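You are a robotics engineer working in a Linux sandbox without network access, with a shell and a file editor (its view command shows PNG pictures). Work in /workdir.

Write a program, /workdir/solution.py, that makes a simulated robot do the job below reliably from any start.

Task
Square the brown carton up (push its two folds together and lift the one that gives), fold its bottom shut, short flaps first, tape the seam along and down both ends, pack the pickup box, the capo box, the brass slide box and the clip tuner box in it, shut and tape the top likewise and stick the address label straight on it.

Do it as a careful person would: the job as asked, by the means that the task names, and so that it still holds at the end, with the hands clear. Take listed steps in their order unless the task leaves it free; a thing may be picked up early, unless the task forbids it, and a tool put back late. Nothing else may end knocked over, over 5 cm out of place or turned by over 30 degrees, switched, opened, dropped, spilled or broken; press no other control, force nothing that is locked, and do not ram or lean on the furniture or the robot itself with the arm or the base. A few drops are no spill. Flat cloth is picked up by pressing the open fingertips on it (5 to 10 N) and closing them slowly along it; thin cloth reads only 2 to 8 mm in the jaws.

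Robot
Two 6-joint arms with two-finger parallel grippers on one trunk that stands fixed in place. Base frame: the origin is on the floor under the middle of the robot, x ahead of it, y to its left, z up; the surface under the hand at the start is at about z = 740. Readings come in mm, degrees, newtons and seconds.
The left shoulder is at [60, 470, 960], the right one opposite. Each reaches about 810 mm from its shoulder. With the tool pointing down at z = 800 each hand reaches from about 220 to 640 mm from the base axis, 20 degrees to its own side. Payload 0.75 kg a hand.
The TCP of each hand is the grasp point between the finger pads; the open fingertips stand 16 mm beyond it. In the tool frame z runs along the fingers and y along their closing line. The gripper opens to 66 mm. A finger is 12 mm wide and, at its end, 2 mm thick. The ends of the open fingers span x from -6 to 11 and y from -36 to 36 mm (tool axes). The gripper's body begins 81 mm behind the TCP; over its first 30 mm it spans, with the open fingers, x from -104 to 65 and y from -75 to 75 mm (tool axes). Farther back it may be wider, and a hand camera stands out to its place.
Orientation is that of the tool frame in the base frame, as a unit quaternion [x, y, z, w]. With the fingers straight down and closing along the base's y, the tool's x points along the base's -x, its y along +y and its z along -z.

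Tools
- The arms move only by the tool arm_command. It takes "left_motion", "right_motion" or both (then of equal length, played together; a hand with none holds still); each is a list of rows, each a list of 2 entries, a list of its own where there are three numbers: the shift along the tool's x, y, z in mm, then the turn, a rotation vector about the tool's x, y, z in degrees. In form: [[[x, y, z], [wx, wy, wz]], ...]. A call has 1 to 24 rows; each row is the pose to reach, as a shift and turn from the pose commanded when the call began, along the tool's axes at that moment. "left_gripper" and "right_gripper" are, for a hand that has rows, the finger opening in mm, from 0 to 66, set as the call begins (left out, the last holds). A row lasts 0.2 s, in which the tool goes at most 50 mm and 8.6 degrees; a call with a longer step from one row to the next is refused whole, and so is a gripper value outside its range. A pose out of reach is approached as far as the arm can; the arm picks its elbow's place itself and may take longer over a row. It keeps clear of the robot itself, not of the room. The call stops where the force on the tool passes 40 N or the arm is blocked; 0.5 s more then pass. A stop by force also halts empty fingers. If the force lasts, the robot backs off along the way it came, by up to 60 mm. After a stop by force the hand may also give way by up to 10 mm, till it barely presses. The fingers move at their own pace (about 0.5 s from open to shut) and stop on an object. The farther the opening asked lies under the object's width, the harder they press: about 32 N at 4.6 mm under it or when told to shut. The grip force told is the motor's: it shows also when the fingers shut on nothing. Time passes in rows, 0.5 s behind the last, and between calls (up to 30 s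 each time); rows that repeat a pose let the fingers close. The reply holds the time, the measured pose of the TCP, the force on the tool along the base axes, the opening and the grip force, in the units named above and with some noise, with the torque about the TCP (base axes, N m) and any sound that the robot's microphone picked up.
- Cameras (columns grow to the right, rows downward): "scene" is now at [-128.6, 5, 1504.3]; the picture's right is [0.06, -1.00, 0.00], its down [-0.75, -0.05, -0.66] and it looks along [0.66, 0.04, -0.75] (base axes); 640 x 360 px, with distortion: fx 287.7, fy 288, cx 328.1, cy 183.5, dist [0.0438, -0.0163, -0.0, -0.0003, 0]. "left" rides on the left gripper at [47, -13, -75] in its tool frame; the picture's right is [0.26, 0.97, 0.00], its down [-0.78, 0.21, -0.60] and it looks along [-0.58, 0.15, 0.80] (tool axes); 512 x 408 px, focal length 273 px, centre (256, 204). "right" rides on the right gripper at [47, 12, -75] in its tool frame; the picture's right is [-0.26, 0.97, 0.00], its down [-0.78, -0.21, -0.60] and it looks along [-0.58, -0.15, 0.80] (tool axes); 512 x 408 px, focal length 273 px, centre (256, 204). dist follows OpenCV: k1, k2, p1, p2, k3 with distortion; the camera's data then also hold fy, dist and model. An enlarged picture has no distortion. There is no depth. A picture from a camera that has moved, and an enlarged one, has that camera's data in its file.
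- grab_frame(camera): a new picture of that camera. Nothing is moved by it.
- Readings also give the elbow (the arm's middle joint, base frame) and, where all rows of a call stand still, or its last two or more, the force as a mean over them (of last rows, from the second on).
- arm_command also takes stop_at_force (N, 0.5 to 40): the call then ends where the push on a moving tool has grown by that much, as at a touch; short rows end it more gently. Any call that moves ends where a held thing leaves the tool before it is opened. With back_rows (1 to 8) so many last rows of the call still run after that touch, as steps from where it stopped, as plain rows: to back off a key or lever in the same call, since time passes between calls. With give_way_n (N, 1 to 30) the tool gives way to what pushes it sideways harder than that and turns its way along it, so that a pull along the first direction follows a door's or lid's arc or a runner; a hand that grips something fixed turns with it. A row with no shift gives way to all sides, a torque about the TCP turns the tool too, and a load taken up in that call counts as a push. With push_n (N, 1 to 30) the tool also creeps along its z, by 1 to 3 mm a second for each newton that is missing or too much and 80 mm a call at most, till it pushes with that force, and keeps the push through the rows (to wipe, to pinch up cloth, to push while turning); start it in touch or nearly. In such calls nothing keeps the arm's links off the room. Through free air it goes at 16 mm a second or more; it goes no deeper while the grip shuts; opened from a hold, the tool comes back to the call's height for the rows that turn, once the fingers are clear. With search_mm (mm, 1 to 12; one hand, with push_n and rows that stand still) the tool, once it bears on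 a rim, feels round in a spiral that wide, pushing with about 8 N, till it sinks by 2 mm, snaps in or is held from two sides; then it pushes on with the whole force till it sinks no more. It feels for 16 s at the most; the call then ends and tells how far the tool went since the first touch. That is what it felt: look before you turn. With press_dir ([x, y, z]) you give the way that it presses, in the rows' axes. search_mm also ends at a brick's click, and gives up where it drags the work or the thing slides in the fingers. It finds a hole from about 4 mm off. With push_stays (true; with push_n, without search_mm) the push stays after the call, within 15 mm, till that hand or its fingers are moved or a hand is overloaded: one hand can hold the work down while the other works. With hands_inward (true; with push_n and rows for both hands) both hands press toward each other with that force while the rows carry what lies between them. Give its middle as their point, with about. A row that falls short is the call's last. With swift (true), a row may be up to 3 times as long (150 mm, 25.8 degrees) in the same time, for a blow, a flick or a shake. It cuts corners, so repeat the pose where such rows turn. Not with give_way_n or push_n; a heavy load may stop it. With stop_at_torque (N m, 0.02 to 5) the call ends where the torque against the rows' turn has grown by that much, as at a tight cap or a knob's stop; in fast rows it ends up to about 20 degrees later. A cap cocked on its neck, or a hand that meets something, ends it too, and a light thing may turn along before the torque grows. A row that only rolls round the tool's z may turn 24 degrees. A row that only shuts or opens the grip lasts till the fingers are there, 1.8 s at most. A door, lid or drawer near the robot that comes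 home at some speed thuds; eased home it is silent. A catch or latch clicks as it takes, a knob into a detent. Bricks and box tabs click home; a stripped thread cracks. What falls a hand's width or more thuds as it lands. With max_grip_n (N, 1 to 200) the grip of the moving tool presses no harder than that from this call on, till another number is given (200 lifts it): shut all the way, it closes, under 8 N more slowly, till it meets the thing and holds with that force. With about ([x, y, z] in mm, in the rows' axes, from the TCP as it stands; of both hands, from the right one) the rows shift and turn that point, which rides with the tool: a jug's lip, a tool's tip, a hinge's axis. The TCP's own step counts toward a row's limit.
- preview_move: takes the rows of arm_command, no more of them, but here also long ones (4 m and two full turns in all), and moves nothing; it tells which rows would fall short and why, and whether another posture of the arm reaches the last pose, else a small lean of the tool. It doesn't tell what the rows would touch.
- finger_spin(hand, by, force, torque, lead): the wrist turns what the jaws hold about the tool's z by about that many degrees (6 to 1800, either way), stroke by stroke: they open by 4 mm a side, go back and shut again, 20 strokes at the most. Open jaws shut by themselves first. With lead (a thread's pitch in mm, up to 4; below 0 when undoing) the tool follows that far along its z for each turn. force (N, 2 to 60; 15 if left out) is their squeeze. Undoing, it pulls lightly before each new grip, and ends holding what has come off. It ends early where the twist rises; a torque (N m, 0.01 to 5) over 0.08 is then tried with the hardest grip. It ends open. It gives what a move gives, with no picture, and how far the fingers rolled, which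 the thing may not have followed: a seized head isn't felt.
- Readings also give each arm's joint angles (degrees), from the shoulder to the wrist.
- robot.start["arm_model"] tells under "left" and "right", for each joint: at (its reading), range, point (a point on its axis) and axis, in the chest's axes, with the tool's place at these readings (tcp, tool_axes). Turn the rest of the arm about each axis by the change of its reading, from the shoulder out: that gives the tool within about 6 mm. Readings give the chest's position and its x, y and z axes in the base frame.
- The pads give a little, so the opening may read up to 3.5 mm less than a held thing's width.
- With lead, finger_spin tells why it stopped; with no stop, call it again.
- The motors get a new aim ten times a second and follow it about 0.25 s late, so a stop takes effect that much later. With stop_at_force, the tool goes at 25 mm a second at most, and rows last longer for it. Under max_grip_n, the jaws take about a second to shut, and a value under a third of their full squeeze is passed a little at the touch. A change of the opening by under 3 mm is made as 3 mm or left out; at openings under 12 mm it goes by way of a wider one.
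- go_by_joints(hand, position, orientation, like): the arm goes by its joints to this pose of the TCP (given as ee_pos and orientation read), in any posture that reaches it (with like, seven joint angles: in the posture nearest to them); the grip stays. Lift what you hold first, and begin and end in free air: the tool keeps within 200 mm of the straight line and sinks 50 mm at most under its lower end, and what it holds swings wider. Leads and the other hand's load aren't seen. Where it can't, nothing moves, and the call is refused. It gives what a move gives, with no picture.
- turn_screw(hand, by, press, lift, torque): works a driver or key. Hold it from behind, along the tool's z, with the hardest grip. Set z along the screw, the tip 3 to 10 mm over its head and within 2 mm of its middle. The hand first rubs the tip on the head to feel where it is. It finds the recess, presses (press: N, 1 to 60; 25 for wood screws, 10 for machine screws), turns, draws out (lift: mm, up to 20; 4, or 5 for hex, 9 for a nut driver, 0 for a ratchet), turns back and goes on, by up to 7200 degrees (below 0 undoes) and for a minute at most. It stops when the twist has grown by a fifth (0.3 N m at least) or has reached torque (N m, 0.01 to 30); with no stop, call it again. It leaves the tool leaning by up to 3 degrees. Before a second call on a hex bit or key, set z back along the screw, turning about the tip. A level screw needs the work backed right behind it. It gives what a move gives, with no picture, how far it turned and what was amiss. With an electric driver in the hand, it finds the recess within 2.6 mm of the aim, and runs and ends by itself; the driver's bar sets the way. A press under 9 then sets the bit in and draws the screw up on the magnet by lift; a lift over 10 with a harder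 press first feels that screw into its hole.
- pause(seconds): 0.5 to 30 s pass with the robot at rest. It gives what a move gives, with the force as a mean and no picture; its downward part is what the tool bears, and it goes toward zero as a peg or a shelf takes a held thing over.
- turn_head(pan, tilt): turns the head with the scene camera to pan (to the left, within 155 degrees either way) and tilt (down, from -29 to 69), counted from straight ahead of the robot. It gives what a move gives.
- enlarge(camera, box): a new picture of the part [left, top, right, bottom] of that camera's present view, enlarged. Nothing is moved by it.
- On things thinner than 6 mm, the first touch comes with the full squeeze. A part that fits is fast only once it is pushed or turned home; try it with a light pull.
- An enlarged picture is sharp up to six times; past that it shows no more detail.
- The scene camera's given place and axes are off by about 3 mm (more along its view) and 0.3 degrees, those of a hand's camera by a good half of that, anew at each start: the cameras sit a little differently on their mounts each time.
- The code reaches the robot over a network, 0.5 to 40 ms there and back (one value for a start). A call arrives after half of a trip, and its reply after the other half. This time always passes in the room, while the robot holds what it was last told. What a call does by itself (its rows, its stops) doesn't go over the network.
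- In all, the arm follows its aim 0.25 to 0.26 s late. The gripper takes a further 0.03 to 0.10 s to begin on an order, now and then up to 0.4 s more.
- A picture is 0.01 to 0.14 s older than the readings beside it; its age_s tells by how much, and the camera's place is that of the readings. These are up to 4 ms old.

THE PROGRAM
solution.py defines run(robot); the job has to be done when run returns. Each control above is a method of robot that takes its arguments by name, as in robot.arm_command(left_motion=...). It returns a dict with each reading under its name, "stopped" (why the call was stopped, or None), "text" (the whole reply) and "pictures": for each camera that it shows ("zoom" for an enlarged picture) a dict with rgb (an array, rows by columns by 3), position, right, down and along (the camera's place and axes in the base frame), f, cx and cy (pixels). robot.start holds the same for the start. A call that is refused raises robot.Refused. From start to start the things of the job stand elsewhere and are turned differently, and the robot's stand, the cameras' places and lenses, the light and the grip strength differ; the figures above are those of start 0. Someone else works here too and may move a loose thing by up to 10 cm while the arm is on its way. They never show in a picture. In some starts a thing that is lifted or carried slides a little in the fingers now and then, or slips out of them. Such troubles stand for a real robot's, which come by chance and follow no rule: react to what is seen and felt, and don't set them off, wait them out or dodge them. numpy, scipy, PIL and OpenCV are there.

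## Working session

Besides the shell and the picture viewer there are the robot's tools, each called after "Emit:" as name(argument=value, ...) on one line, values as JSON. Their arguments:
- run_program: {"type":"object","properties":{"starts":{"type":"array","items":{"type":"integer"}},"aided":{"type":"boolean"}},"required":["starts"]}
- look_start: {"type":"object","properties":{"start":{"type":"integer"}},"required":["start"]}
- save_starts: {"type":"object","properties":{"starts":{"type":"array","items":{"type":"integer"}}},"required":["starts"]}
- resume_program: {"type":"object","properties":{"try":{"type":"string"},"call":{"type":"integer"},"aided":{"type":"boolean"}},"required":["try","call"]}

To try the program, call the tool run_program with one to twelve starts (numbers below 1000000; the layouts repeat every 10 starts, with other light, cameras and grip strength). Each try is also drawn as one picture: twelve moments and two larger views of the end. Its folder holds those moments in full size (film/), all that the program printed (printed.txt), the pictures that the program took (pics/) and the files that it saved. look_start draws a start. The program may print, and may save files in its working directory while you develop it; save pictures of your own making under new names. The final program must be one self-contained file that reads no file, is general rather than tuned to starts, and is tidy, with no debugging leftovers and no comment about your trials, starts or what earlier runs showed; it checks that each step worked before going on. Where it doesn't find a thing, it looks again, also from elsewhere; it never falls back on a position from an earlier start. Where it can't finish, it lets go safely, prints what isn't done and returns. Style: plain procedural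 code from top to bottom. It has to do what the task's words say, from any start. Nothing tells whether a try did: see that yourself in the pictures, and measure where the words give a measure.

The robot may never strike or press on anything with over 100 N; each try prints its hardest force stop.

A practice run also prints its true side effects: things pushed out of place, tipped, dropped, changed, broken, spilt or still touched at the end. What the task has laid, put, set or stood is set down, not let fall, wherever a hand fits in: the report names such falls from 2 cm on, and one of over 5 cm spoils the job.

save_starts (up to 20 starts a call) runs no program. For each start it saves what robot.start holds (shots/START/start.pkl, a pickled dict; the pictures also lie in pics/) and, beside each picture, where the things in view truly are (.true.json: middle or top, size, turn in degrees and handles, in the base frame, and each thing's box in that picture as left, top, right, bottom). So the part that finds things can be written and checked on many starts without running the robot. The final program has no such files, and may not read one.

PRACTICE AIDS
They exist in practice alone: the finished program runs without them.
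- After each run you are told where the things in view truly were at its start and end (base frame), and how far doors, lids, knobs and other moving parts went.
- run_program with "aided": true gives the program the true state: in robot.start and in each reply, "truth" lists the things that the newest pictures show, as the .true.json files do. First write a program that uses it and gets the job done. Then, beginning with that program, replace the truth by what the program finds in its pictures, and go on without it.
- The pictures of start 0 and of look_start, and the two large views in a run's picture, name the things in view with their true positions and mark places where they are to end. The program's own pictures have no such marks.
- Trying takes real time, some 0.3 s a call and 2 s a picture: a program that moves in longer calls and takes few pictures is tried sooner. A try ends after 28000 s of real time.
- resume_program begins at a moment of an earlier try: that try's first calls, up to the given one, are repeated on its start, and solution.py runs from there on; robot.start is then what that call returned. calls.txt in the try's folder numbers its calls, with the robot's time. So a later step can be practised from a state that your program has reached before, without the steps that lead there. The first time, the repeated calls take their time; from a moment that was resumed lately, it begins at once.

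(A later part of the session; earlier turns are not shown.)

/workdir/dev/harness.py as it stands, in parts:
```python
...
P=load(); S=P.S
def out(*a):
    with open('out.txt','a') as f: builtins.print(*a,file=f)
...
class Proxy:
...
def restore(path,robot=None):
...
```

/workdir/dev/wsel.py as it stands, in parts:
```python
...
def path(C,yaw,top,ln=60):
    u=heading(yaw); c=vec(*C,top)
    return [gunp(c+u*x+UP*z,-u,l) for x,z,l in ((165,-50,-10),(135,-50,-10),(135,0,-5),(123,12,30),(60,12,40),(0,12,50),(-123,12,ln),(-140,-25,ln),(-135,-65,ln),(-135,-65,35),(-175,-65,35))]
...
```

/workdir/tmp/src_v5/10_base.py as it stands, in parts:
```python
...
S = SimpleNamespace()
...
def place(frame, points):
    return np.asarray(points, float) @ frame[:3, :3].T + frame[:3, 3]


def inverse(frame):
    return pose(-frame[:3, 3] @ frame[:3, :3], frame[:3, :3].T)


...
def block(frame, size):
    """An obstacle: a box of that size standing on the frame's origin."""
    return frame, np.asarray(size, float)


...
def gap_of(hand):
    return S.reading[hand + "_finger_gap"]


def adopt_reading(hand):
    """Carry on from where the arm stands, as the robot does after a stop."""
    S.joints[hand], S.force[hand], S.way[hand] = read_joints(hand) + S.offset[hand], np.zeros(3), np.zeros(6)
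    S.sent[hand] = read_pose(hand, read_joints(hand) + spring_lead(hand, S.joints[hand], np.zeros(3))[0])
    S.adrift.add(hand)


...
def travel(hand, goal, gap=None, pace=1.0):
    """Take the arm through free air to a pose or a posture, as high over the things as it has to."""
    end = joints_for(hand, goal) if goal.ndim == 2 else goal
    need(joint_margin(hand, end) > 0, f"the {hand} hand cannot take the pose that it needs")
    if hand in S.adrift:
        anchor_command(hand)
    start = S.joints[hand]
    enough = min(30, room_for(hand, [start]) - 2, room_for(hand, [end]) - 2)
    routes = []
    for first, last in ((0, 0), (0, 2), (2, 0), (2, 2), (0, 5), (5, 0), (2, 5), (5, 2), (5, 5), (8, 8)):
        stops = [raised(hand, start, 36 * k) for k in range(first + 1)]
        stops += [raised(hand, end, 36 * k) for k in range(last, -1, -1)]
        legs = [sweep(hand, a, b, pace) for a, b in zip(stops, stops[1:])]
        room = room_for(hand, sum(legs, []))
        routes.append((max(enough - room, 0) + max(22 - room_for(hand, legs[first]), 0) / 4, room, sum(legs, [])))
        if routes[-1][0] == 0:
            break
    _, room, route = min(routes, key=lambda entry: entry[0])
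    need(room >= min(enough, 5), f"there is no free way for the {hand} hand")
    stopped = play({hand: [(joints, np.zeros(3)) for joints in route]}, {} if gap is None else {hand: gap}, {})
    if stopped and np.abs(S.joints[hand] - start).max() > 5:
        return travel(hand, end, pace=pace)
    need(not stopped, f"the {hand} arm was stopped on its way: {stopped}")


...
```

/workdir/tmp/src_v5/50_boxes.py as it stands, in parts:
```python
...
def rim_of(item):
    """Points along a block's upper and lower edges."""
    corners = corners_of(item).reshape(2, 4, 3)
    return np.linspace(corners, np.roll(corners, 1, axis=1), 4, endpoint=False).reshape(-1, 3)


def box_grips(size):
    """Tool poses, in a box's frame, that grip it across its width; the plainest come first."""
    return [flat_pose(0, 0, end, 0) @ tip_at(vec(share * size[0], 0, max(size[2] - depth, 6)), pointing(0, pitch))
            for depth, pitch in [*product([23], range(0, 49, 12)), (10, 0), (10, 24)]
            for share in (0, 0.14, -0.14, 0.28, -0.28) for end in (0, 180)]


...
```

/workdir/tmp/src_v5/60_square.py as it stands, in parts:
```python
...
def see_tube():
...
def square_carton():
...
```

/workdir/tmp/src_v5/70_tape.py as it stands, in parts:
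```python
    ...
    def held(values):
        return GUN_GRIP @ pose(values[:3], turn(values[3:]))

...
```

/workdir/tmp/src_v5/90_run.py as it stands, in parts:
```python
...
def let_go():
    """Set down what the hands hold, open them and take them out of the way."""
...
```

Emit:
resume_program(try="147_start704", call=116, aided=true)

```text
start 704: the program ran to its end; ended at 183 s after 3 calls; force stops 1, the hardest at 40 N; side effects: parcel pickup is still touched; pickup box was let fall 5 cm into its place; picture: runs/150_start704/film.png
truly, at the start (base frame, mm): pickup box middle [402.0, 328.0, 758.0], turned -12.0 degrees; brown carton inside top [326.0, 102.0, 828.0], turned -91.0 degrees; capo box middle [461.0, -228.0, 753.0], turned 4.0 degrees; brass slide box middle [346.0, 428.0, 757.0], turned 152.0 degrees; clip tuner box middle [343.0, -226.0, 755.0], turned 158.0 degrees; address label middle [558.0, 421.0, 815.0], turned -120.0 degrees; brown carton back bottom flap middle [274.0, -67.0, 752.0], turned to 0.0 degrees (shut 90.0, open 0.0); brown carton back wall middle [368.0, -68.0, 752.0], turned to 178.0 degrees (shut 90.0, open 0.0); brown carton front bottom flap middle [277.0, 103.0, 742.0], turned to 0.0 degrees (shut 90.0, open 0.0); brown carton left bottom flap middle [281.0, 138.0, 749.0], turned to 0.0 degrees (shut 90.0, open 0.0); brown carton left wall middle [371.0, 137.0, 749.0], turned to 2.0 degrees (shut 90.0, open 0.0); brown carton back top flap middle [461.0, -70.0, 752.0], turned to 0.0 degrees (shut 90.0, open 0.0); brown carton front top flap middle [465.0, 100.0, 742.0], turned to 0.0 degrees (shut 90.0, open 0.0); brown carton left top flap middle [461.0, 135.0, 749.0], turned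 to 0.0 degrees (shut 90.0, open 0.0); label feeder middle [580.0, 408.0, 777.0], turned -120.0 degrees
truly, at the end (base frame, mm): brown carton middle [371.0, 102.0, 742.0], turned -91.0 degrees; pickup box middle [402.0, 330.0, 758.0], turned -13.0 degrees; brown carton inside top [326.0, 102.0, 828.0], turned -91.0 degrees; capo box middle [461.0, -228.0, 753.0], turned 4.0 degrees; brass slide box middle [346.0, 428.0, 757.0], turned 152.0 degrees; clip tuner box middle [343.0, -226.0, 755.0], turned 158.0 degrees; address label middle [558.0, 421.0, 815.0], turned -120.0 degrees; label feeder middle [580.0, 408.0, 777.0], turned -120.0 degrees; brown carton left wall middle [371.0, 137.0, 749.0], turned to 2.0 degrees (shut 90.0, open 0.0); brown carton left top flap middle [461.0, 135.0, 749.0], turned to 0.0 degrees (shut 90.0, open 0.0); brown carton left bottom flap middle [281.0, 138.0, 749.0], turned to 0.0 degrees (shut 90.0, open 0.0); brown carton front top flap middle [465.0, 100.0, 742.0], turned to 0.0 degrees (shut 90.0, open 0.0); brown carton front bottom flap middle [277.0, 103.0, 742.0], turned to 0.0 degrees (shut 90.0, open 0.0); brown carton back wall middle [368.0, -68.0, 752.0], turned to 178.0 degrees (shut 90.0, open 0.0); brown carton back top flap middle [461.0, -70.0, 752.0], turned to 0.0 degrees (shut 90.0, open 0.0); brown carton back bottom flap middle [274.0, -67.0, 752.0], turned to 0.0 degrees (shut 90.0, open 0.0)
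truly, parts that move: brown carton back bottom flap turns from 90 (shut) to 0 (open) degrees: 0 at the start, 0 to 0 on the way, 0 at the end; brown carton back wall turns from 90 (shut) to 0 (open) degrees: 178 at the start, 178 to 178 on the way, 178 at the end; brown carton front bottom flap turns from 90 (shut) to 0 (open) degrees: 0 at the start, 0 to 0 on the way, 0 at the end; brown carton left bottom flap turns from 90 (shut) to 0 (open) degrees: 0 at the start, 0 to 0 on the way, 0 at the end; brown carton left wall turns from 90 (shut) to 0 (open) degrees: 2 at the start, 2 to 2 on the way, 2 at the end; brown carton back top flap turns from 90 (shut) to 0 (open) degrees: 0 at the start, 0 to 0 on the way, 0 at the end; brown carton front top flap turns from 90 (shut) to 0 (open) degrees: 0 at the start, 0 to 0 on the way, 0 at the end; brown carton left top flap turns from 90 (shut) to 0 (open) degrees: 0 at the start, 0 to 0 on the way, 0 at the end
time_s: 183.1
left_ee_pos: [408.1, 328.2, 791.4]
left_orientation: [0.153, 0.988, 0.017, 0.01]
left_force: [-0.2, -0.5, 1.9]
left_ft_torque: [-0.08, -0.05, 0.06]
left_finger_gap: 4.9
left_gripper_force: 1.1
left_joint angles: [23.3, 23.0, 0.0, 114.7, -3.3, 41.8, 8.1]
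left_elbow: [217.9, 402.0, 1213.0]
right_ee_pos: [266.7, -497.5, 1101.0]
right_orientation: [-0.009, 1.0, 0.019, -0.01]
right_force: [-1.9, 0.7, -1.9]
right_ft_torque: [-0.05, -0.07, 0.01]
right_finger_gap: 12.0
right_gripper_force: 0.0
right_joint angles: [-9.5, -27.0, 0.0, 108.2, 2.0, 100.3, -10.3]
right_elbow: [-22.0, -456.0, 1253.9]
left joints allow a turn about the tool's z of: [180.0, -160.0]
chest position: [0.0, -0.1, 959.9]
chest axes: [[1.0, 0.0, 0.0], [0.0, 1.0, 0.0], [0.0, 0.0, 1.0]]
head pan, tilt: [0.0, 45.0]
stops so far: 1, the hardest at 40 N
stopped in row 2 (left hand): the force on the tool passed its li
{'name': 'pickup box', 'centre': [402.0, 330.0, 758.0], 'yaw': -13.0, 'tilt': 0}
{'name': 'capo box', 'centre': [461.0, -228.0, 753.0], 'yaw': 4.0, 'tilt': 0}
{'name': 'brass slide box', 'centre': [346.0, 428.0, 757.0], 'yaw': 152.0, 'tilt': 0}
{'name': 'clip tuner box', 'centre': [343.0, -226.0, 755.0], 'yaw': 158.0, 'tilt': 0}
{'name': 'address label', 'centre': [558.0, 421.0, 815.0], 'yaw': -120.0, 'tilt': 0}
{'name': 'label feeder', 'centre': [580.0, 408.0, 777.0], 'yaw': -120.0, 'tilt': 0}
```

```bash
cd /workdir; cat src/90_run.py src/70_tape.py
```

```text
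# ---------------------------------------------------------------- the job

def begin(robot):
    S.robot, S.reading, S.heard, S.adrift = robot, robot.start, "", set(HANDS)
    S.head_error, S.gun, S.gun_home, S.busy, S.unpacked = np.eye(4), None, None, set(), list(BOXES)
    S.blocks = {"table": block(flat_pose(600, 0, 0, TABLE - 200), (1200, 2400, 200)),
                "stand": block(flat_pose(0, 0, 0, 633), (360, 1400, 200))}
    for name in ("offset", "joints", "force", "way", "sent", "gap", "load", "contact", "held", "base", "mount",
                 "mount_error", "white"):
        setattr(S, name, {})
    for hand in HANDS:
        S.offset[hand], S.base[hand], S.gap[hand] = np.zeros(6), np.eye(4), gap_of(hand)
        empty_hand(hand)
        view = as_view(robot.start["pictures"][hand], hand)
        S.mount[hand], S.white[hand] = inverse(actual(hand)) @ view.frame, white_point(view)
        anchor_command(hand)


def look_around():
    note_backdrop()
    S.work = flat_pose(max(405, S.table_edge + 105), -72, -36)


def let_go():
    """Set down what the hands hold, open them and take them out of the way."""
    for hand in HANDS[::-1]:
        if hand == "right" and S.gun is None and S.gun_home is not None:
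            if holds_gun():
                nudge(hand, UP * 40, step=10)
                put_gun_back()
            else:
                note_gun(S.gun_home)
        elif len(S.held[hand]):
            height = int(place(aim(hand), S.held[hand])[:, 2].min() - TABLE)
            lower_box(hand, shifted(aim(hand), -UP * height), height)
        empty_hand(hand)
        move(**{hand: actual(hand)}, grips={hand: max(S.gap[hand], min(gap_of(hand) + 12, 66))}, hold=3)
        S.busy.discard(hand)
    park(*HANDS)


STEPS = (("calibrate the arms", calibrate),
         ("look at the table", look_around),
         ("square the carton up", square_carton),
         ("stand it bottom up", stand_carton),
         ("shut and tape its bottom", lambda: seal(BOTTOM_UP)),
         ("turn it over", flip_carton),
         ("pack the boxes", pack_boxes),
         ("shut and tape its top", lambda: seal(UPRIGHT)),
         ("lay the label on it", lay_label),
         ("press the label down", smooth_label))


def attempt(action):
    """Do something. Returns what went wrong, or None."""
    try:
        action()
    except Exception as trouble:
        return str(trouble) or type(trouble).__name__
    return None


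def run(robot):
    begin(robot)
    for index, (name, step) in enumerate(STEPS):
        for _ in range(4):
            S.blocked = []
            trouble = attempt(step)
            if trouble is None:
                break
            print(f"Trouble in the step '{name}': {trouble}.")
            attempt(let_go)
        else:
            print("Not done:", "; ".join(name for name, _ in STEPS[index:]) + ".")
            return
    print("Done: the carton is packed, taped and labelled.")


# ---------------------------------------------------------------- taping

GUN_GRIP = pose((-177, 33.6, 1), pointing(180, -35))
# From postures like this one the wrist can roll the gun the short way round to the carton.
AT_GUN = vec(0, 20, 130, -90, 0, -90)
GUN_PARTS = ("roll", "handle", "roller")
ROLLER = 12.0
NOSE = np.vstack([drum(0, 0, ROLLER, -24, 24), prism(vec([-11, -6], [-9, -5], [-57, 85], [-59, 84]), -24, 24)])
END = LENGTH / 2 + 3
WALL, OVER, TAPE_DOWN = END + ROLLER, ROLLER + 1.5, 55.0


def gun_way(gun, held):
    """Tool poses that come down behind the tape roll to the lying gun, turned a little if the wrist needs that."""
    tool = gun @ held
    ways = [[pose(tool[:3, 3] + UP * z - gun[:3, 0] * back, turn(UP, yaw) @ tool[:3, :3] @ turn(Y, z / 6))
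             for z, back in ((70, 10), (35, 11), (0, 0))] for yaw in sorted(range(-14, 15), key=abs)]
    return max(ways, key=lambda way: min(path_joints("right", way, AT_GUN)[1], 4))


def gun_hand_points(gun):
    return np.vstack([place(tool, hand_points(66)) for tool in gun_way(gun, GUN_GRIP)])


def gun_spot(gun):
    """Where the hand can take the gun: where it lies, or drawn away from the robot's stand as far as need be."""
    points, along = gun_hand_points(gun), gun[:3, 0]
    draw = next((far for far in range(0, 150, 5) if clearance(points + along * far, [S.blocks["stand"]]) > 7), 0)
    return shifted(gun, along * (draw + 6)) if draw else gun


def slide_gun(goal):
    """Take the lying gun by the top of its handle and slide it to the goal."""
    way = [between(S.gun, goal, share) for share in np.linspace(0, 1, 5)]
    fixed = blocks_but(*GUN_PARTS, *BOXES)
    grips = [pose((along, 33.6, 16), pointing(yaw, pitch))
             for along in (-192, -230, -270) for pitch in (8, -8, 25, -25, 40, -40) for yaw in (0, 180)]
    held = max(grips, key=lambda held: min(6, *(room_to_lower("right", gun @ held, 60, 66, fixed) for gun in way)))
    travel("right", shifted(S.gun @ held, UP * 60), 66)
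    view = look(place(S.gun, ROLL_AT), 520)
    bare = cv2.mean(colours(view)["table"].astype(np.float32), outline(view, place(S.gun, np.vstack([ROLL, HANDLE]))))
    if bare[0] < 0.15 and not move(right=S.gun @ held, step=8, hold=1):
        S.gun_home = S.gun if S.gun_home is None else S.gun_home
        grip("right", 0)
        move(right=[shifted(gun @ held, UP * 2) for gun in way[1:]], step=6, swing=2, hold=1)
        grip("right", 66)
    nudge("right", UP * 60)
    park("right")


def see_gun():
    gun = seek(find_gun, place(S.gun, ROLL_AT))
    need(gun is not None, "the tape gun was not found")
    note_gun(gun)
    return gun


def gun_still_there():
    again = find_gun(look(place(S.gun, ROLL_AT), 520))
    return again is not None and np.linalg.norm(place(again, ROLL_AT) - place(S.gun, ROLL_AT)) < 8


def holds_gun():
    return 15 < gap_of("right") < 27


def hold_gun(held):
    """Note how the gun sits in the right hand."""
    S.gun_grip = held
    S.held["right"] = place(inverse(held), np.vstack([ROLL[:16, 0], ROLL[:16, 3], HANDLE[:4, 0], [0 * X]]))
    S.load["right"], S.contact["right"] = (5.5, place(inverse(held), (-120, 48, 0))), inverse(held)[:3, 3]


def take_gun():
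    """Grip the gun and lift it. If it has slipped and lies elsewhere, slide it back first."""
    for _ in range(6):
        gun = see_gun()
        spot = gun_spot(gun if S.gun_home is None else S.gun_home)
        if gun_spot(gun) is not gun or apart(gun, spot) > 30 or turned(gun, spot) > 15:
            slide_gun(spot)
            continue
        way = gun_way(gun, GUN_GRIP)
        travel("right", joints_for("right", way[0], AT_GUN), 66)
        if gun_still_there():
            S.gun_home = gun if S.gun_home is None else S.gun_home
            stopped = move(right=way[1:], step=8, hold=1)
            grip("right", 66 if stopped else 0)
            if holds_gun():
                for part in GUN_PARTS:
                    del S.blocks[part]
                S.gun = None
                hold_gun(GUN_GRIP)
                S.busy.add("right")
                return move(right=way[1], step=8)
            grip("right", 66)
            move(right=way[1::-1])
        park("right")
    raise Failed("the tape gun could not be gripped")


def raise_gun(goal):
    """Turn the gun upright on its way to the goal, low over the table so that it cannot fall far."""
    start, end = gun_pose() @ pose(ROLL_AT), goal @ inverse(S.gun_grip) @ pose(ROLL_AT)
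    for share in (0.2, 0.4, 0.6, 0.8, 1):
        need(holds_gun(), "the tape gun slipped out of the fingers")
        x, y, _ = between(start, end, share ** 3)[:3, 3]
        yaw = bearing(start[:, 1]) - 90 + share * wrap(bearing(end[:, 1]) - bearing(start[:, 1]))
        tool = flat_pose(x, y, yaw) @ pose(0, turn(Y, 90 * share)) @ pose(-ROLL_AT) @ S.gun_grip
        postures = (joints_for("right", shifted(tool, UP * z)) for z in range(80, 300, 15))
        free = (joints for joints in postures if joint_margin("right", joints) > 3 and room_for("right", [joints]) > 26)
        travel("right", next(free, goal), pace=0.7)
    travel("right", goal, pace=0.7)


def gun_in_hand(view, tool):
    """How the gun sits in the fingers, in which it may have tipped and slid; None if it is not seen there."""
    masks = colours(view)
    parts = [(np.vstack([ROLL, NOSE]), evidence(masks, "orange", "red") + 1.3 * masks["brown"] - masks["white"]),
             (HANDLE, evidence(masks, "red") - masks["white"])]

    def held(values):
        return GUN_GRIP @ pose(values[:3], turn(values[3:]))

    def merit(values):
        fit = sum(covered(view, place(tool @ inverse(held(values)), faces), weights) for faces, weights in parts)
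        return fit - np.sum((values / (2, 0.3, 2, 0.3, 4, 0.3)) ** 2)

    guesses = [vec(x, 0, z, 0, tip, 0) for tip in range(-24, 25, 6) for x in (-10, 0, 10) for z in (-10, 0, 10)]
    values = climb(merit, max(guesses, key=merit), vec(4, 1, 4, 1, 3, 1), 3)[0]
    pixels = outline(view, place(tool @ inverse(held(values)), ROLL))
    return held(values) if cv2.mean(parts[0][1], pixels)[0] > 0.35 else None


def check_gun_grip():
    """Look how the gun sits in the fingers. If it has slid far, it has to be put down and gripped anew."""
    held = gun_in_hand(look(place(gun_pose(), (-130, 0, 0)), 400), actual("right"))
    need(holds_gun() and held is not None, "the tape gun slipped out of the fingers")
    hold_gun(held)
    need(apart(held, GUN_GRIP) < 13, "the tape gun slid in the fingers")


def put_gun_back():
    spot, (along, aside, height) = gun_spot(S.gun_home), S.gun_grip[:3, 3]
    way = gun_way(spot, pose((along, aside, max(height - 6, 0)), GUN_GRIP[:3, :3]))
    travel("right", joints_for("right", way[0], AT_GUN), pace=0.6)
    move(right=[way[1], shifted(way[2], UP * 12)], step=6)
    S.load["right"] = (0.0, TIP)
    move(right=way[2], step=3, hold=1)
    grip("right", 66)
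    empty_hand("right")
    move(right=way[1::-1])
    note_gun(spot)
    S.busy.discard("right")
    park("right")


def tidy_gun():
    """Slide the gun to where it lay before it was needed, if it lies elsewhere now."""
    if S.gun_home is not None and apart(see_gun(), S.gun_home) > 18:
        slide_gun(S.gun_home)
        need(apart(see_gun(), S.gun_home) < 30, "the tape gun is not back in its place")
    S.gun_home = None


def roller_at(top, along, height, lean, force=np.zeros(3)):
    """A waypoint with the gun's roller over the seam's line and its handle leaning toward the near end."""
    nose = X * sin(lean) - UP * cos(lean)
    return at(top, pose((along, 0, height), np.column_stack([nose, np.cross(-Y, nose), -Y])) @ S.gun_grip, force)


def beside_tape(aside, height):
    """The left fingers where they press on the carton once the gun has passed."""
    return tip_at(vec(35, 55 + aside, 6 + height), pointing(-48, 48))


def roll(top, *stations, brace=None, step=6):
    """Take the roller through stations; the left hand, if it braces the carton, pushes so hard along the seam."""
    holding = None if brace is None else (aim("left"), top[:3, 0] * brace - UP * 17)
    return move(left=holding, right=[roller_at(top, *station) for station in stations], step=step, swing=3, hold=1)


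def roller_place(top):
    return place(inverse(top), gun_pose()[:3, 3])


def start_tape(rim, force):
    """Roll the tape's end up the far wall and onto the seam. The push may slide the carton, so it is looked at anew."""
    top = see_carton(rim, [SHUT])[0]
    roll(top, (WALL + 25, -35, -15), (WALL + 4, -TAPE_DOWN, -15), brace=0, step=12)
    roll(top, (WALL, -TAPE_DOWN, -15, -X * force), brace=force - 4.5)
    roll(top, (WALL, 0, -10, -X * force), (WALL - 4, OVER + 2, 0, -X * 4), (END - 16, OVER + 4, 15), brace=3)
    for inset in (16, 28, 40):
        top = see_carton(rim, [SHUT])[0]
        roll(top, (END - inset, OVER + 3, 18), (END - inset, OVER, 20, -UP * 12), brace=0)
        if roller_place(top)[2] > 3:
            roll(top, (70, OVER, 22, -UP * 12))
            return top
        roll(top, (WALL, OVER, 15), (END, OVER + 8, 15))
    raise Failed("the roller could not be brought onto the seam")


def end_tape(top, force):
    """Roll the tape along the seam and down the near wall, and cut it there."""
    lifted = shifted(aim("left"), UP * 35 - top[:3, 0] * 20)
    move(left=[lifted, top @ tip_at(vec(-60, 140, 45), pointing(-10, 30)), top @ beside_tape(80, 35)], step=20)
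    roll(top, (-50, OVER, 28, -UP * 12), step=8)
    move(left=[top @ beside_tape(0, 25), top @ beside_tape(0, 6), at(top, beside_tape(0, 0), -UP * 17)], step=10,
         grips={"left": 0}, hold=1)
    roll(top, (8 - END, OVER, 32, -UP * 12), (-END, OVER, 48, -UP * 8), (-WALL, 0, 58, -UP * 2))
    for beyond in (4, 10, 16, 22):
        roll(top, (-WALL - beyond, -14, 62))
        if roller_place(top)[2] < -5:
            break
    roll(top, (-WALL, -14, 62, X * force), brace=4.5 - force)
    roll(top, (-WALL, 7 - TAPE_DOWN, 62, X * force), step=4)
    S.heard = ""
    for lean in (45, 35, 27, 20):
        if "snap" not in S.heard:
            roll(top, (-WALL, 7 - TAPE_DOWN, lean, X * 5))
    clear = roller_at(top, -WALL - 35, 7 - TAPE_DOWN, 35)[0]
    move(right=[shifted(clear, top[:3, :3] @ shift) for shift in vec([0, 0, 0], [0, -70, 55], [70, -170, 65])], step=15)
    nudge("left", UP * 70)
    S.busy.discard("left")


def tape_seam(rim, force):
    top = see_carton(rim, [SHUT])[0]
    take_gun()
    check_gun_grip()
    raise_gun(roller_at(top, END + 55, 40, 5)[0])
    check_gun_grip()
    move(right=roller_at(top, END + 45, 20, 0))
    end_tape(start_tape(rim, force), force)
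    put_gun_back()


def under_tape(view, top, end=0):
    """The share of the seam that is under tape, or that of the upper part of the far (1) or near (-1) wall."""
    strip = cuboid(vec(0, 12, 28), END * end, 0, -33) if end else cuboid(vec(LENGTH - 10, 12, 0), low=3)
    return cv2.mean(colours(view)["orange"].astype(np.float32), outline(view, place(top, strip)))[0]


def is_taped(rim):
    """Whether the tape shows along the seam and down both ends. The far end is looked at from the right hand."""
    park(*HANDS)
    top, angles = see_carton(rim)
    view = look(top[:3, 3], 360)
    if angles.min() < 80 or min(under_tape(view, top), under_tape(view, top, -1)) < 0.9:
        return False
    eye, wall = place(top, [(END + 110, -150, 50), (END, 0, -25)])
    postures = [joints_for("right", pose(eye, axes(wall - eye, -UP) @ turn(UP, spin)) @ inverse(S.mount["right"]))
                for spin in range(0, 360, 30)]
    postures = [joints for joints in postures if joint_margin("right", joints) > 5]
    travel("right", max(postures, key=lambda joints: room_for("right", [joints])), 66)
    share = under_tape(hand_look("right"), top, 1)
    park("right")
    return share > 0.8


def seal(rim):
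    """Shut the flaps that are uppermost and tape them, if need be once more and harder."""
    forces = [7.5, 9, 10]
    while not is_taped(rim):
        need(forces, "the tape did not stick all along the seam and down both ends")
        shut_flaps(rim)
        tape_seam(rim, forces.pop(0))
    tidy_gun()
```

```bash
cd /workdir; cat src/75_flip.py src/80_label.py; tail -22 runs/149_start704/printed.txt | grep stopped
```

```text
# ---------------------------------------------------------------- turning the carton over

DIAGONAL = np.degrees(np.arctan2(WIDTH, LENGTH))
CORNER_SPAN, CORNER_HEIGHT = 240.0, 60.0


def at_corners(middle, azimuth, rolled, tilt, squeeze=0.0, out=0.0):
    """Both hands' open fingers astride opposite upright edges of the carton, which is rolled about the line between."""
    across = heading(azimuth)
    spin = turn(across, -rolled)
    side = spin @ heading(azimuth + 90)
    return {hand: (tip_at(middle - s * (across * (CORNER_SPAN / 2 + out) + side * 11),
                          axes(across * s * cos(tilt) - spin @ UP * sin(tilt), side * s)), across * s * squeeze)
            for hand, s in SIDE.items()}


def between_hands():
    return abs(np.linalg.norm(fingertips("left") - fingertips("right")) - CORNER_SPAN) < 12


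def turn_over(top):
    """Squeeze the carton between two edges, roll it over in the air and set it down on its taped bottom."""
    start, azimuth = top[:3, 3] - UP * CORNER_HEIGHT, bearing(top[:, 0]) - DIAGONAL
    high, end = vec(440, -20, 1015), vec(S.work[0, 3] - 5, 0, TABLE + CORNER_HEIGHT - 2)
    lift = [at_corners(start * (1 - t) + high * t + UP * 40 * sin(180 * t), azimuth * (1 - t) - 88 * t, 0,
                       35 - 20 * t, 10) for t in np.linspace(0, 1, 7)]
    over = [at_corners(high, -88, rolled, 15 * cos(rolled), 10) for rolled in range(0, 181, 15)]
    down = [at_corners(high * (1 - t) + end * t, -88 + 26 * t, 180, -15 - 30 * min(1.5 * t, 1), 10)
            for t in np.linspace(0, 1, 7)]
    ready = at_corners(start, azimuth, 0, 35, out=50)
    for hand in HANDS:
        travel(hand, ready[hand][0], 66)
    if apart(see_carton(BOTTOM_UP, [SHUT])[0], top) > 8:
        return
    move_both([at_corners(start, azimuth, 0, 35, out=6), lift[0]], step=6, hold=2)
    if not between_hands():
        return move_both([ready])
    for stations in (lift, over, down):
        for _ in range(3):
            if not move_both(stations, step=12, swing=5, hold=1):
                break
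            stations = stations[np.argmin([np.abs(station["left"][0] - aim("left")).sum() for station in stations]):]
    move_both([at_corners(end + UP * z, -62, 180, -45, out=out) for z, out in ((0, 4), (5, 45), (60, 80))], step=10)
    S.blocks["carton"] = block(flat_pose(*end[:2], -62 - DIAGONAL), (LENGTH + 6, WIDTH + 6, UPRIGHT + FLAP + 3))


def flip_carton():
    for _ in range(4):
        park(*HANDS)
        if stands_upright():
            return
        turn_over(see_carton(BOTTOM_UP, [SHUT])[0])
    raise Failed("the carton could not be turned over")


def stands_upright():
    """Whether the carton stands on its bottom with its flaps up, rather than on its flaps."""
    view = look(vec(S.work[0, 3], -30, TABLE + 100), 500)
    fits = [find_standing(view, rim, flaps) for rim, flaps in ((UPRIGHT, OPEN), (BOTTOM_UP, SHUT))]
    need(any(fits), "the carton is no longer standing where it can be seen")
    return under_tape(view, max(filter(None, fits), key=lambda fit: fit[2])[0] @ pose(UP * BOTTOM_UP)) < 0.3


# ---------------------------------------------------------------- packing

FLOOR = TABLE + 7


def packing_spots(name, footprint):
    """Places for a box along the carton's middle, on its floor or on a packed box; the lowest come first."""
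    size = S.blocks[name][1]
    packed = [S.blocks[key] for key in BOXES if key not in S.unpacked]
    spots = []
    for along in (-54, 54) if size[0] > 80 else (-45, 45, -54, 54, -25, 25, 0):
        frame = footprint @ pose(X * along)
        under = [(spot, extent) for spot, extent in packed
                 if abs(place(inverse(frame), spot[:3, 3])[0]) < (size[0] + extent[0]) / 2 + 2]
        level, bearer = max([(item[0][2, 3] + item[1][2], item) for item in under], key=lambda entry: entry[0],
                            default=(FLOOR, None))
        goal = shifted(frame, UP * (level - TABLE))
        steady = bearer is None or clearance([goal[:3, 3] - UP * 10], [bearer]) < -8
        if steady and level + size[2] < TABLE + UPRIGHT - 11:
            spots.append((goal, int(TABLE + UPRIGHT + FLAP + 15 - level)))
    return sorted(spots, key=lambda spot: -spot[1])


def walls_of(footprint):
    """The open carton's four walls with their upright flaps, as obstacles."""
    half = vec(LENGTH, WIDTH, 0) / 2 + 98
    return [block(footprint @ pose(-inward * half), np.where(inward == 0, (600, 600, UPRIGHT + FLAP), 200))
            for inward in INWARD]


def seen_inside(name, hand, footprint):
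    """Look down into the carton for a box that has slipped out: roughly where it is in there, or None."""
    for along, aside, pitch in ((-20, 0, -30), (40, -30, -45), (70, 30, -45)):
        tool = footprint @ pose((along * SIDE[hand], aside, 232), pointing(90 + 90 * SIDE[hand], pitch))
        if joint_margin(hand, joints_for(hand, tool)) > 2:
            travel(hand, tool, 66)
            view = hand_look(hand)
            opening = outline(view, place(footprint, cuboid(vec(LENGTH - 20, WIDTH - 20, 0), low=UPRIGHT + FLAP)))
            for points in blobs(view, colours(view)[BOXES[name][0]] & (opening > 0), TABLE + 55, 400)[:1]:
                middle, _, _, yaw = rectangle(points)
                return block(flat_pose(*middle, yaw, FLOOR), BOXES[name][1])
    return None


def pack_boxes():
    for _ in range(14):
        if not S.unpacked:
            break
        survey()
        name, footprint = S.unpacked[0], see_carton(UPRIGHT, [OPEN])[0] @ pose(-UP * UPRIGHT)
        inside = packing_spots(name, footprint), walls_of(footprint)
        halfway = (spot for spot in free_spots(name, work_zone(), handy=True) if plan_carry(name, *inside, spot[0]))
        plan = plan_carry(name, *inside) or plan_carry(name, halfway)
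        if plan is None:
            need(slide_box(name), f"the {name} box is out of reach")
            continue
        carry_box(name, *plan)
        lying = S.blocks.get(name) or seen_inside(name, plan[0], footprint)
        if lying and clearance([lying[0][:3, 3]], [S.blocks["carton"]]) < -3:
            S.blocks[name] = lying
            S.unpacked.remove(name)
    need(not S.unpacked, "the boxes could not all be packed")
    for name in BOXES:
        del S.blocks[name]


# ---------------------------------------------------------------- the label

# Where the label goes: along the middle of the front flap.
LABEL_ON_TOP = pose((0, 42, 3))


def label_held(label, held, along, height, pitch):
    """The tool's pose when the label's gripped end is at that place in a label's frame and slopes down so far."""
    return label @ pose((along - LABEL[0] / 2, 0, height), turn(Y, pitch)) @ held


def laying_way(label, held):
    """Tool poses that touch the hanging label down with its far end and then draw it back flat."""
    return [label_held(label, held, LABEL[0] - 111 * sin(angle), 111 * cos(angle) + 25 * (angle < 15),
                       np.clip(90 - angle, 30, 55)) for angle in (14, 20, 30, 40, 50, 60, 70, 77, 82)]


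def label_ways(target):
    """A pinch on the label's free end that suits the left arm, the way to it, and the way on to over the target."""
    options = []
    for oblique, pitch, side in product(range(-70, -9, 5), (15, 22, 30, 38), (1, -1)):
        held = tip_at(X * 11, axes(heading(oblique), UP * side))
        reach = [label_held(S.label, held, along, height, pitch) for along, height in ((-35, 70), (-32, 5), (0, 5))]
        peel = [label_held(S.label, held, *where) for where in ((-22, 22, pitch), (-25, 100, 30))]
        lay = laying_way(target, held)
        high, over = label_held(S.label, held, 60, 180, 45), shifted(lay[0], UP * 30)
        across = [between(high, over, share) for share in np.linspace(0, 1, 6)]
        margin = path_joints("left", reach + peel + across + lay)[1]
        room = clearance(np.vstack([place(tool, hand_points(24)[8:]) for tool in reach + peel]), S.blocks.values())
        cramped = max(165 - np.linalg.norm((place(reach[1], -WRIST * UP) - shoulder("left"))[:2]), 0)
        options.append((min(margin, 15) + 2 * min(room, 10) - cramped / 4 - abs(oblique + 25) / 10 - pitch / 10,
                        held, reach, peel + across))
    return max(options, key=lambda option: option[0])[1:]


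def take_label(target):
    """Pinch the label's free end, peel it off and take it over the target. Returns the pinch."""
    for _ in range(4):
        survey()
        del S.blocks["label"]
        held, reach, carry = label_ways(target)
        travel("left", reach[0], 24)
        move(left=reach[1], step=12)
        again = find_label(look(S.label[:3, 3], 300))
        if again is not None and apart(again, S.label) < 6:
            if not move(left=reach[2], step=6, hold=1):
                grip("left", 0)
                move(left=carry[0], step=5)
                move(left=carry[1:], step=14, swing=4)
                if find_label(look(S.label[:3, 3], 300)) is None:
                    return held
                continue
        move(left=reach[1::-1], step=12, grips={"left": 24})
    raise Failed("the label could not be taken from its feeder")


def label_error(frame):
    """How far the label is shifted and turned from a frame over the carton, or None if it does not show there."""
    view = look(frame[:3, 3], 240)
    masks = colours(view)
    around = masks["brown"] | masks["orange"] | masks["table"]
    change, share = refit(view, frame, LABEL, masks["white"] * 1.0 - around)
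    return change if share > 0.4 else None


def dab(label, along, aside, height=0.0, force=0.0):
    """The right fingertips on the label."""
    return at(label, tip_at(vec(along, aside, height + 1), pointing(90, 22)), -UP * force)


def lay_label():
    """Lay the label on the carton, set it straight before it sticks, and draw the left fingers out from under it."""
    label = see_carton(UPRIGHT, [SHUT])[0] @ LABEL_ON_TOP
    held = take_label(label)
    label = aimed = see_carton(UPRIGHT, [SHUT])[0] @ LABEL_ON_TOP
    move(left=laying_way(aimed, held)[0], step=10, hold=6)
    move(left=laying_way(aimed, held)[1:-3], step=6, swing=3)
    for _ in range(3):
        move(left=laying_way(aimed, held)[-3], step=5, swing=2, hold=2)
        error = label_error(label @ pose((5, 0, 10), turn(Y, 15)))
        if error is None or np.all(np.abs(error) < (14, 7, 4)):
            break
        aimed = aimed @ inverse(flat_pose(*error, 0))
    move(left=laying_way(aimed, held)[-2:], step=5, swing=3)
    travel("right", dab(label, 40, 0, 60)[0], 0)
    move(right=[dab(label, 40, 0, 10), dab(label, 40, 0, force=8)], step=8, hold=2)
    grip("left", 12)
    back = -aim("left")[:3, 2] * (1, 1, 0)
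    nudge("left", back * 35, back * 60 + UP * 50, step=8)
    park("left")
    move(right=dab(label, 40, 0, 20))


def smooth_label():
    """Press the label down all over, and see that it lies straight."""
    park(*HANDS)
    label = see_carton(UPRIGHT, [SHUT])[0] @ LABEL_ON_TOP
    error = label_error(label)
    need(error is not None, "the label is not on the carton")
    label = label @ flat_pose(*error, 0)
    travel("right", dab(label, 22, -22, 50)[0], 44)
    for along, aside in product((22, 0, -22), (-22, 22)):
        move(right=[dab(label, along, aside, 12), dab(label, along, aside, force=10)], step=8, hold=2)
        move(right=dab(label, along, aside, 12))
    park("right")
    need(abs(error[2]) < 5, f"the label is {abs(error[2]):.0f} degrees askew")
stopped in row 1 (left hand): the held thing left the tool; the commanded pose is now the measured on
```

```bash
cd /workdir; echo; grep -l "left the tool" runs/1[0-4][0-9]_*/out.txt | wc -l; ls -d runs/1[0-4][0-9]_* | wc -l; for f in $(grep -l "left the tool" runs/1[2-4][0-9]_*/out.txt); do echo "== $f"; grep -A1 "left the tool" $f | cut -c1-200; done | tail -90
```

```text
14
199
== runs/124_start327/out.txt
  [400] STOP stopped in row 7 (right hand): the held thing left the tool
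355 s6 360:(pickup) 388:(capo) 418:(capo) 446:(brass ) 472:(clip t) 
== runs/130_start510/out.txt
  [337] STOP stopped in row 5 (right hand): the held thing left the tool
293 s6 298:(pickup) 326:(capo) 354:(capo) 382:(brass ) 409:(clip t) 
== runs/137_start410/out.txt
  [113] STOP stopped in row 9 (left hand): the held thing left the tool
93 s2 101:(brass ) 120:open_tube(14)=[(386,91,740|-80.0) 94.23] 138:sway_tube(146) 147:sway_tube(145)  @[404 -50] -79.0
--
  [345] STOP stopped in row 5 (right hand): the held thing left the tool
300 s6 305:(pickup) 334:(capo) 362:(capo) 390:(brass ) 417:(clip t) 
== runs/137_start416/out.txt
  [387] STOP stopped in row 7 (right hand): the held thing left the tool
341 s6 346:(pickup) 375:(capo) 406:(capo) 435:(brass ) 462:(clip t) 
== runs/140_start617/out.txt
  [585] STOP stopped in row 5 (right hand): the held thing left the tool
513 s7 513:is_taped=False 520:shift_carton 531:short(0) 539:short(2) 547:long(3) 560:long(1) 570:hold_shut 577:take_gun EXC <lambda>>seal>tape_seam>raise_gun>need  @[0 0] None
== runs/140_start628/out.txt
  [332] STOP stopped in row 19 (right hand): the held thing left the tool
  [332] heard : thud
```

```bash
cd /workdir; for f in $(grep -l "left the tool" runs/1[0-4][0-9]_*/out.txt); do echo "== $f $(grep -c Done $f)"; grep -A2 "left the tool" $f | cut -c1-150 | head -3; done | head -48
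```

```text
== runs/103_start113/out.txt 0
  [407] STOP stopped in row 13 (left hand): the held thing left the tool
  [407] heard : thud
341 s6 346:(pickup) 372:(capo) 398:(brass ) 421:(brass ) 445:(clip t) 454:(clip t) 463:(clip t) 472:(clip t) 481:(clip t) 490:(clip t) 499:(clip t) 50
== runs/110_start125/out.txt 0
  [545] STOP stopped in row 8 (right hand): the held thing left the tool
476 s7 479:shift_carton 490:short(0) 498:short(2) 506:long(3) 521:long(1) 531:hold_shut 538:take_gun EXC <lambda>>seal>tape_seam>need btf=84 ftf=85 @[
Trouble in the step 'shut and tape its top': the tape gun was lost.
== runs/110_start127/out.txt 0
  [594] STOP stopped in row 13 (right hand): the held thing left the tool
  [594] heard : thud
523 s7 526:shift_carton 537:short(0) 545:short(2) 553:long(3) 568:long(1) 578:hold_shut 585:take_gun EXC <lambda>>seal>tape_seam>need ftf=85 btf=85 @[
== runs/110_start138/out.txt 1
  [90] STOP stopped in row 24 (left hand): the held thing left the tool
  [90] heard : thud
71 s2 79:(pickup) 98:(capo) 120:(brass ) 142:(clip t) 165:drag_flat 174:open_tube(14)=[(389,91,740|-81.0) 93.36] 192:sway_tube(146) 202:sway_tube(145)
== runs/111_start125/out.txt 0
  [545] STOP stopped in row 8 (right hand): the held thing left the tool
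time_s: 1213.2
left_ee_pos: [348.9, -18.8, 868.3]
== runs/116_start205/out.txt 0
  [296] STOP stopped in row 6 (right hand): the held thing left the tool
DROP at 3.87 roll at [ 555.1 -314.4  884. ] x [ 0.3 -0.6 -0.8] z [ 0.3 -0.7  0.7]
237 s4 240:short(0) 248:short(2) 256:long(3) 269:long(1) 279:hold_shut 286:take_gun EXC <lambda>>seal>tape_seam>raise_gun>need  @[ 338 -131] -36.0
== runs/116_start208/out.txt 0
  [104] STOP stopped in row 5 (left hand): the held thing left the tool
  [172] STOP stopped in row 4 (left hand): the held thing left the tool
85 s2 93:(pickup) 111:(pickup) 136:(capo) 160:(brass ) 180:(brass ) 204:(clip t) 229:drag_flat 238:open_tube(14)=[(387,87,740|-80.9) 96.59] 256:sway_t
== runs/119_start318/out.txt 1
  [104] STOP stopped in row 5 (left hand): the held thing left the tool
85 s2 93:(pickup) 111:(pickup) 138:(capo) 162:(brass ) 186:(clip t) 211:drag_flat 220:open_tube(14)=[(388,89,740|-80.4) 95.78] 238:sway_tube(146) 247:
253 s3 
== runs/124_start327/out.txt 1
  [400] STOP stopped in row 7 (right hand): the held thing left the tool
355 s6 360:(pickup) 388:(capo) 418:(capo) 446:(brass ) 472:(clip t) 
493 s7 496:shift_carton 507:short(0) 515:short(2) 523:long(3) 536:long(1) 546:hold_shut 553:take_gun press[-20.    6.9   5.3] F-6.5 568:start_tape 576
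== runs/130_start510/out.txt 1
  [337] STOP stopped in row 5 (right hand): the held thing left the tool
293 s6 298:(pickup) 326:(capo) 354:(capo) 382:(brass ) 409:(clip t) 
431 s7 434:shift_carton 445:short(0) 453:short(2) 461:long(3) 474:long(1) 484:hold_shut 491:take_gun press[-16.2   4.9   7.5] F-7.3 506:start_tape 514
== runs/137_start410/out.txt 1
  [113] STOP stopped in row 9 (left hand): the held thing left the tool
93 s2 101:(brass ) 120:open_tube(14)=[(386,91,740|-80.0) 94.23] 138:sway_tube(146) 147:sway_tube(145)  @[404 -50] -79.0
153 s3 
== runs/137_start416/out.txt 1
  [387] STOP stopped in row 7 (right hand): the held thing left the tool
341 s6 346:(pickup) 375:(capo) 406:(capo) 435:(brass ) 462:(clip t) 
484 s7 487:shift_carton 498:short(0) 506:short(2) 514:long(3) 527:long(1) 537:hold_shut 544:take_gun press[-18.    7.1   5.9] F-6.6 559:start_tape 567
```

```bash
cd /workdir; python3 - <<'E'
import re
def sub(f,a,b):
    s=open(f).read(); assert s.count(a)==1,(f,a); open(f,'w').write(s.replace(a,b))
sub('src/10_base.py','    if stopped and np.abs(S.joints[hand] - start).max() > 5:\n','    if stopped and ("left the tool" in stopped or np.abs(S.joints[hand] - start).max() > 5):\n')
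sub('src/90_run.py','        elif len(S.held[hand]):\n','        elif len(S.held[hand]) and gap_of(hand) > 10:\n')
E
diff -r tmp/src_v5 src; ls runs/148_start704/ | grep ck_1[0-3]
cat > solution.py <<'E'
import sys; sys.path.insert(0,'/workdir/dev')
from harness import *
def run(robot):
    robot=Proxy(robot); restore('148_start704/ck_100_carry_box.pkl',robot)
    S.reading=robot.start; S.gap['left']=0.0
    for h in P.HANDS: P.adopt_reading(h)
    size=S.blocks.pop('pickup')[1]; held=P.box_grips(size)[0]
    S.held['left']=P.place(P.inverse(held),P.rim_of(P.block(np.eye(4),size)))
    P.let_go(); P.square_carton(); out('squared',P.see_tube()[1])
E
```

```text
diff -r tmp/src_v5/10_base.py src/10_base.py
425c425
<     if stopped and np.abs(S.joints[hand] - start).max() > 5:
---
>     if stopped and ("left the tool" in stopped or np.abs(S.joints[hand] - start).max() > 5):
diff -r tmp/src_v5/90_run.py src/90_run.py
35c35
<         elif len(S.held[hand]):
---
>         elif len(S.held[hand]) and gap_of(hand) > 10:
ck_100_carry_box.pkl
ck_124_carry_box.pkl
```

Emit:
resume_program(try="147_start704", call=113, aided=true)

```text
start 704: the program ran to its end; ended at 396 s after 133 calls; force stops 0; side effects: none; picture: runs/151_start704/film.png
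truly, at the start (base frame, mm): pickup box middle [402.0, 328.0, 758.0], turned -12.0 degrees; brown carton inside top [326.0, 102.0, 828.0], turned -91.0 degrees; capo box middle [461.0, -228.0, 753.0], turned 4.0 degrees; brass slide box middle [346.0, 428.0, 757.0], turned 152.0 degrees; clip tuner box middle [343.0, -226.0, 755.0], turned 158.0 degrees; address label middle [558.0, 421.0, 815.0], turned -120.0 degrees; brown carton back bottom flap middle [274.0, -67.0, 752.0], turned to 0.0 degrees (shut 90.0, open 0.0); brown carton back wall middle [368.0, -68.0, 752.0], turned to 178.0 degrees (shut 90.0, open 0.0); brown carton front bottom flap middle [277.0, 103.0, 742.0], turned to 0.0 degrees (shut 90.0, open 0.0); brown carton left bottom flap middle [281.0, 138.0, 749.0], turned to 0.0 degrees (shut 90.0, open 0.0); brown carton left wall middle [371.0, 137.0, 749.0], turned to 2.0 degrees (shut 90.0, open 0.0); brown carton back top flap middle [461.0, -70.0, 752.0], turned to 0.0 degrees (shut 90.0, open 0.0); brown carton front top flap middle [465.0, 100.0, 742.0], turned to 0.0 degrees (shut 90.0, open 0.0); brown carton left top flap middle [461.0, 135.0, 749.0], turned to 0.0 degrees (shut 90.0, open 0.0); label feeder middle [580.0, 408.0, 777.0], turned -120.0 degrees
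truly, at the end (base frame, mm): brown carton middle [403.0, -54.0, 742.0], turned -79.0 degrees; pickup box middle [421.0, 362.0, 758.0], turned -45.0 degrees; capo box middle [638.0, -282.0, 753.0], turned 0.0 degrees; brass slide box middle [346.0, 428.0, 757.0], turned 152.0 degrees; clip tuner box middle [334.0, -280.0, 755.0], turned 0.0 degrees; address label middle [558.0, 421.0, 815.0], turned -120.0 degrees; brown carton right bottom flap middle [337.0, -194.0, 828.0], turned to 0.0 degrees (shut 90.0, open 0.0); red tape gun middle [497.0, -397.0, 769.0], turned 21.0 degrees
truly, parts that move: brown carton back bottom flap turns from 90 (shut) to 0 (open) degrees: 0 at the start, 0 to 0 on the way, 0 at the end; brown carton back wall turns from 90 (shut) to 0 (open) degrees: 178 at the start, 45 to 178 on the way, 92.9 at the end; brown carton front bottom flap turns from 90 (shut) to 0 (open) degrees: 0 at the start, 0 to 1.1 on the way, 1.1 at the end; brown carton left bottom flap turns from 90 (shut) to 0 (open) degrees: 0 at the start, 0 to 0 on the way, 0 at the end; brown carton left wall turns from 90 (shut) to 0 (open) degrees: 2 at the start, 2 to 135 on the way, 87.1 at the end; brown carton back top flap turns from 90 (shut) to 0 (open) degrees: 0 at the start, 0 to 0 on the way, 0 at the end; brown carton front top flap turns from 90 (shut) to 0 (open) degrees: 0 at the start, 0 to 0.5 on the way, 0.4 at the end; brown carton left top flap turns from 90 (shut) to 0 (open) degrees: 0 at the start, 0 to 0 on the way, 0 at the end
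```

```bash
cd /workdir; cat runs/151_start704/out.txt; cat src/*.py > solution.py; cp solution.py tmp/solution_v6.py; awk 'length>120' solution.py | wc -l; python3 -c "import ast;ast.parse(open('solution.py').read())"; grep -n "open(\|truth\|pickle\|harness\|imwrite\|time\.sleep" solution.py | grep -v "place_to_open"
```

```text
squared 87.16105829845216
0
```

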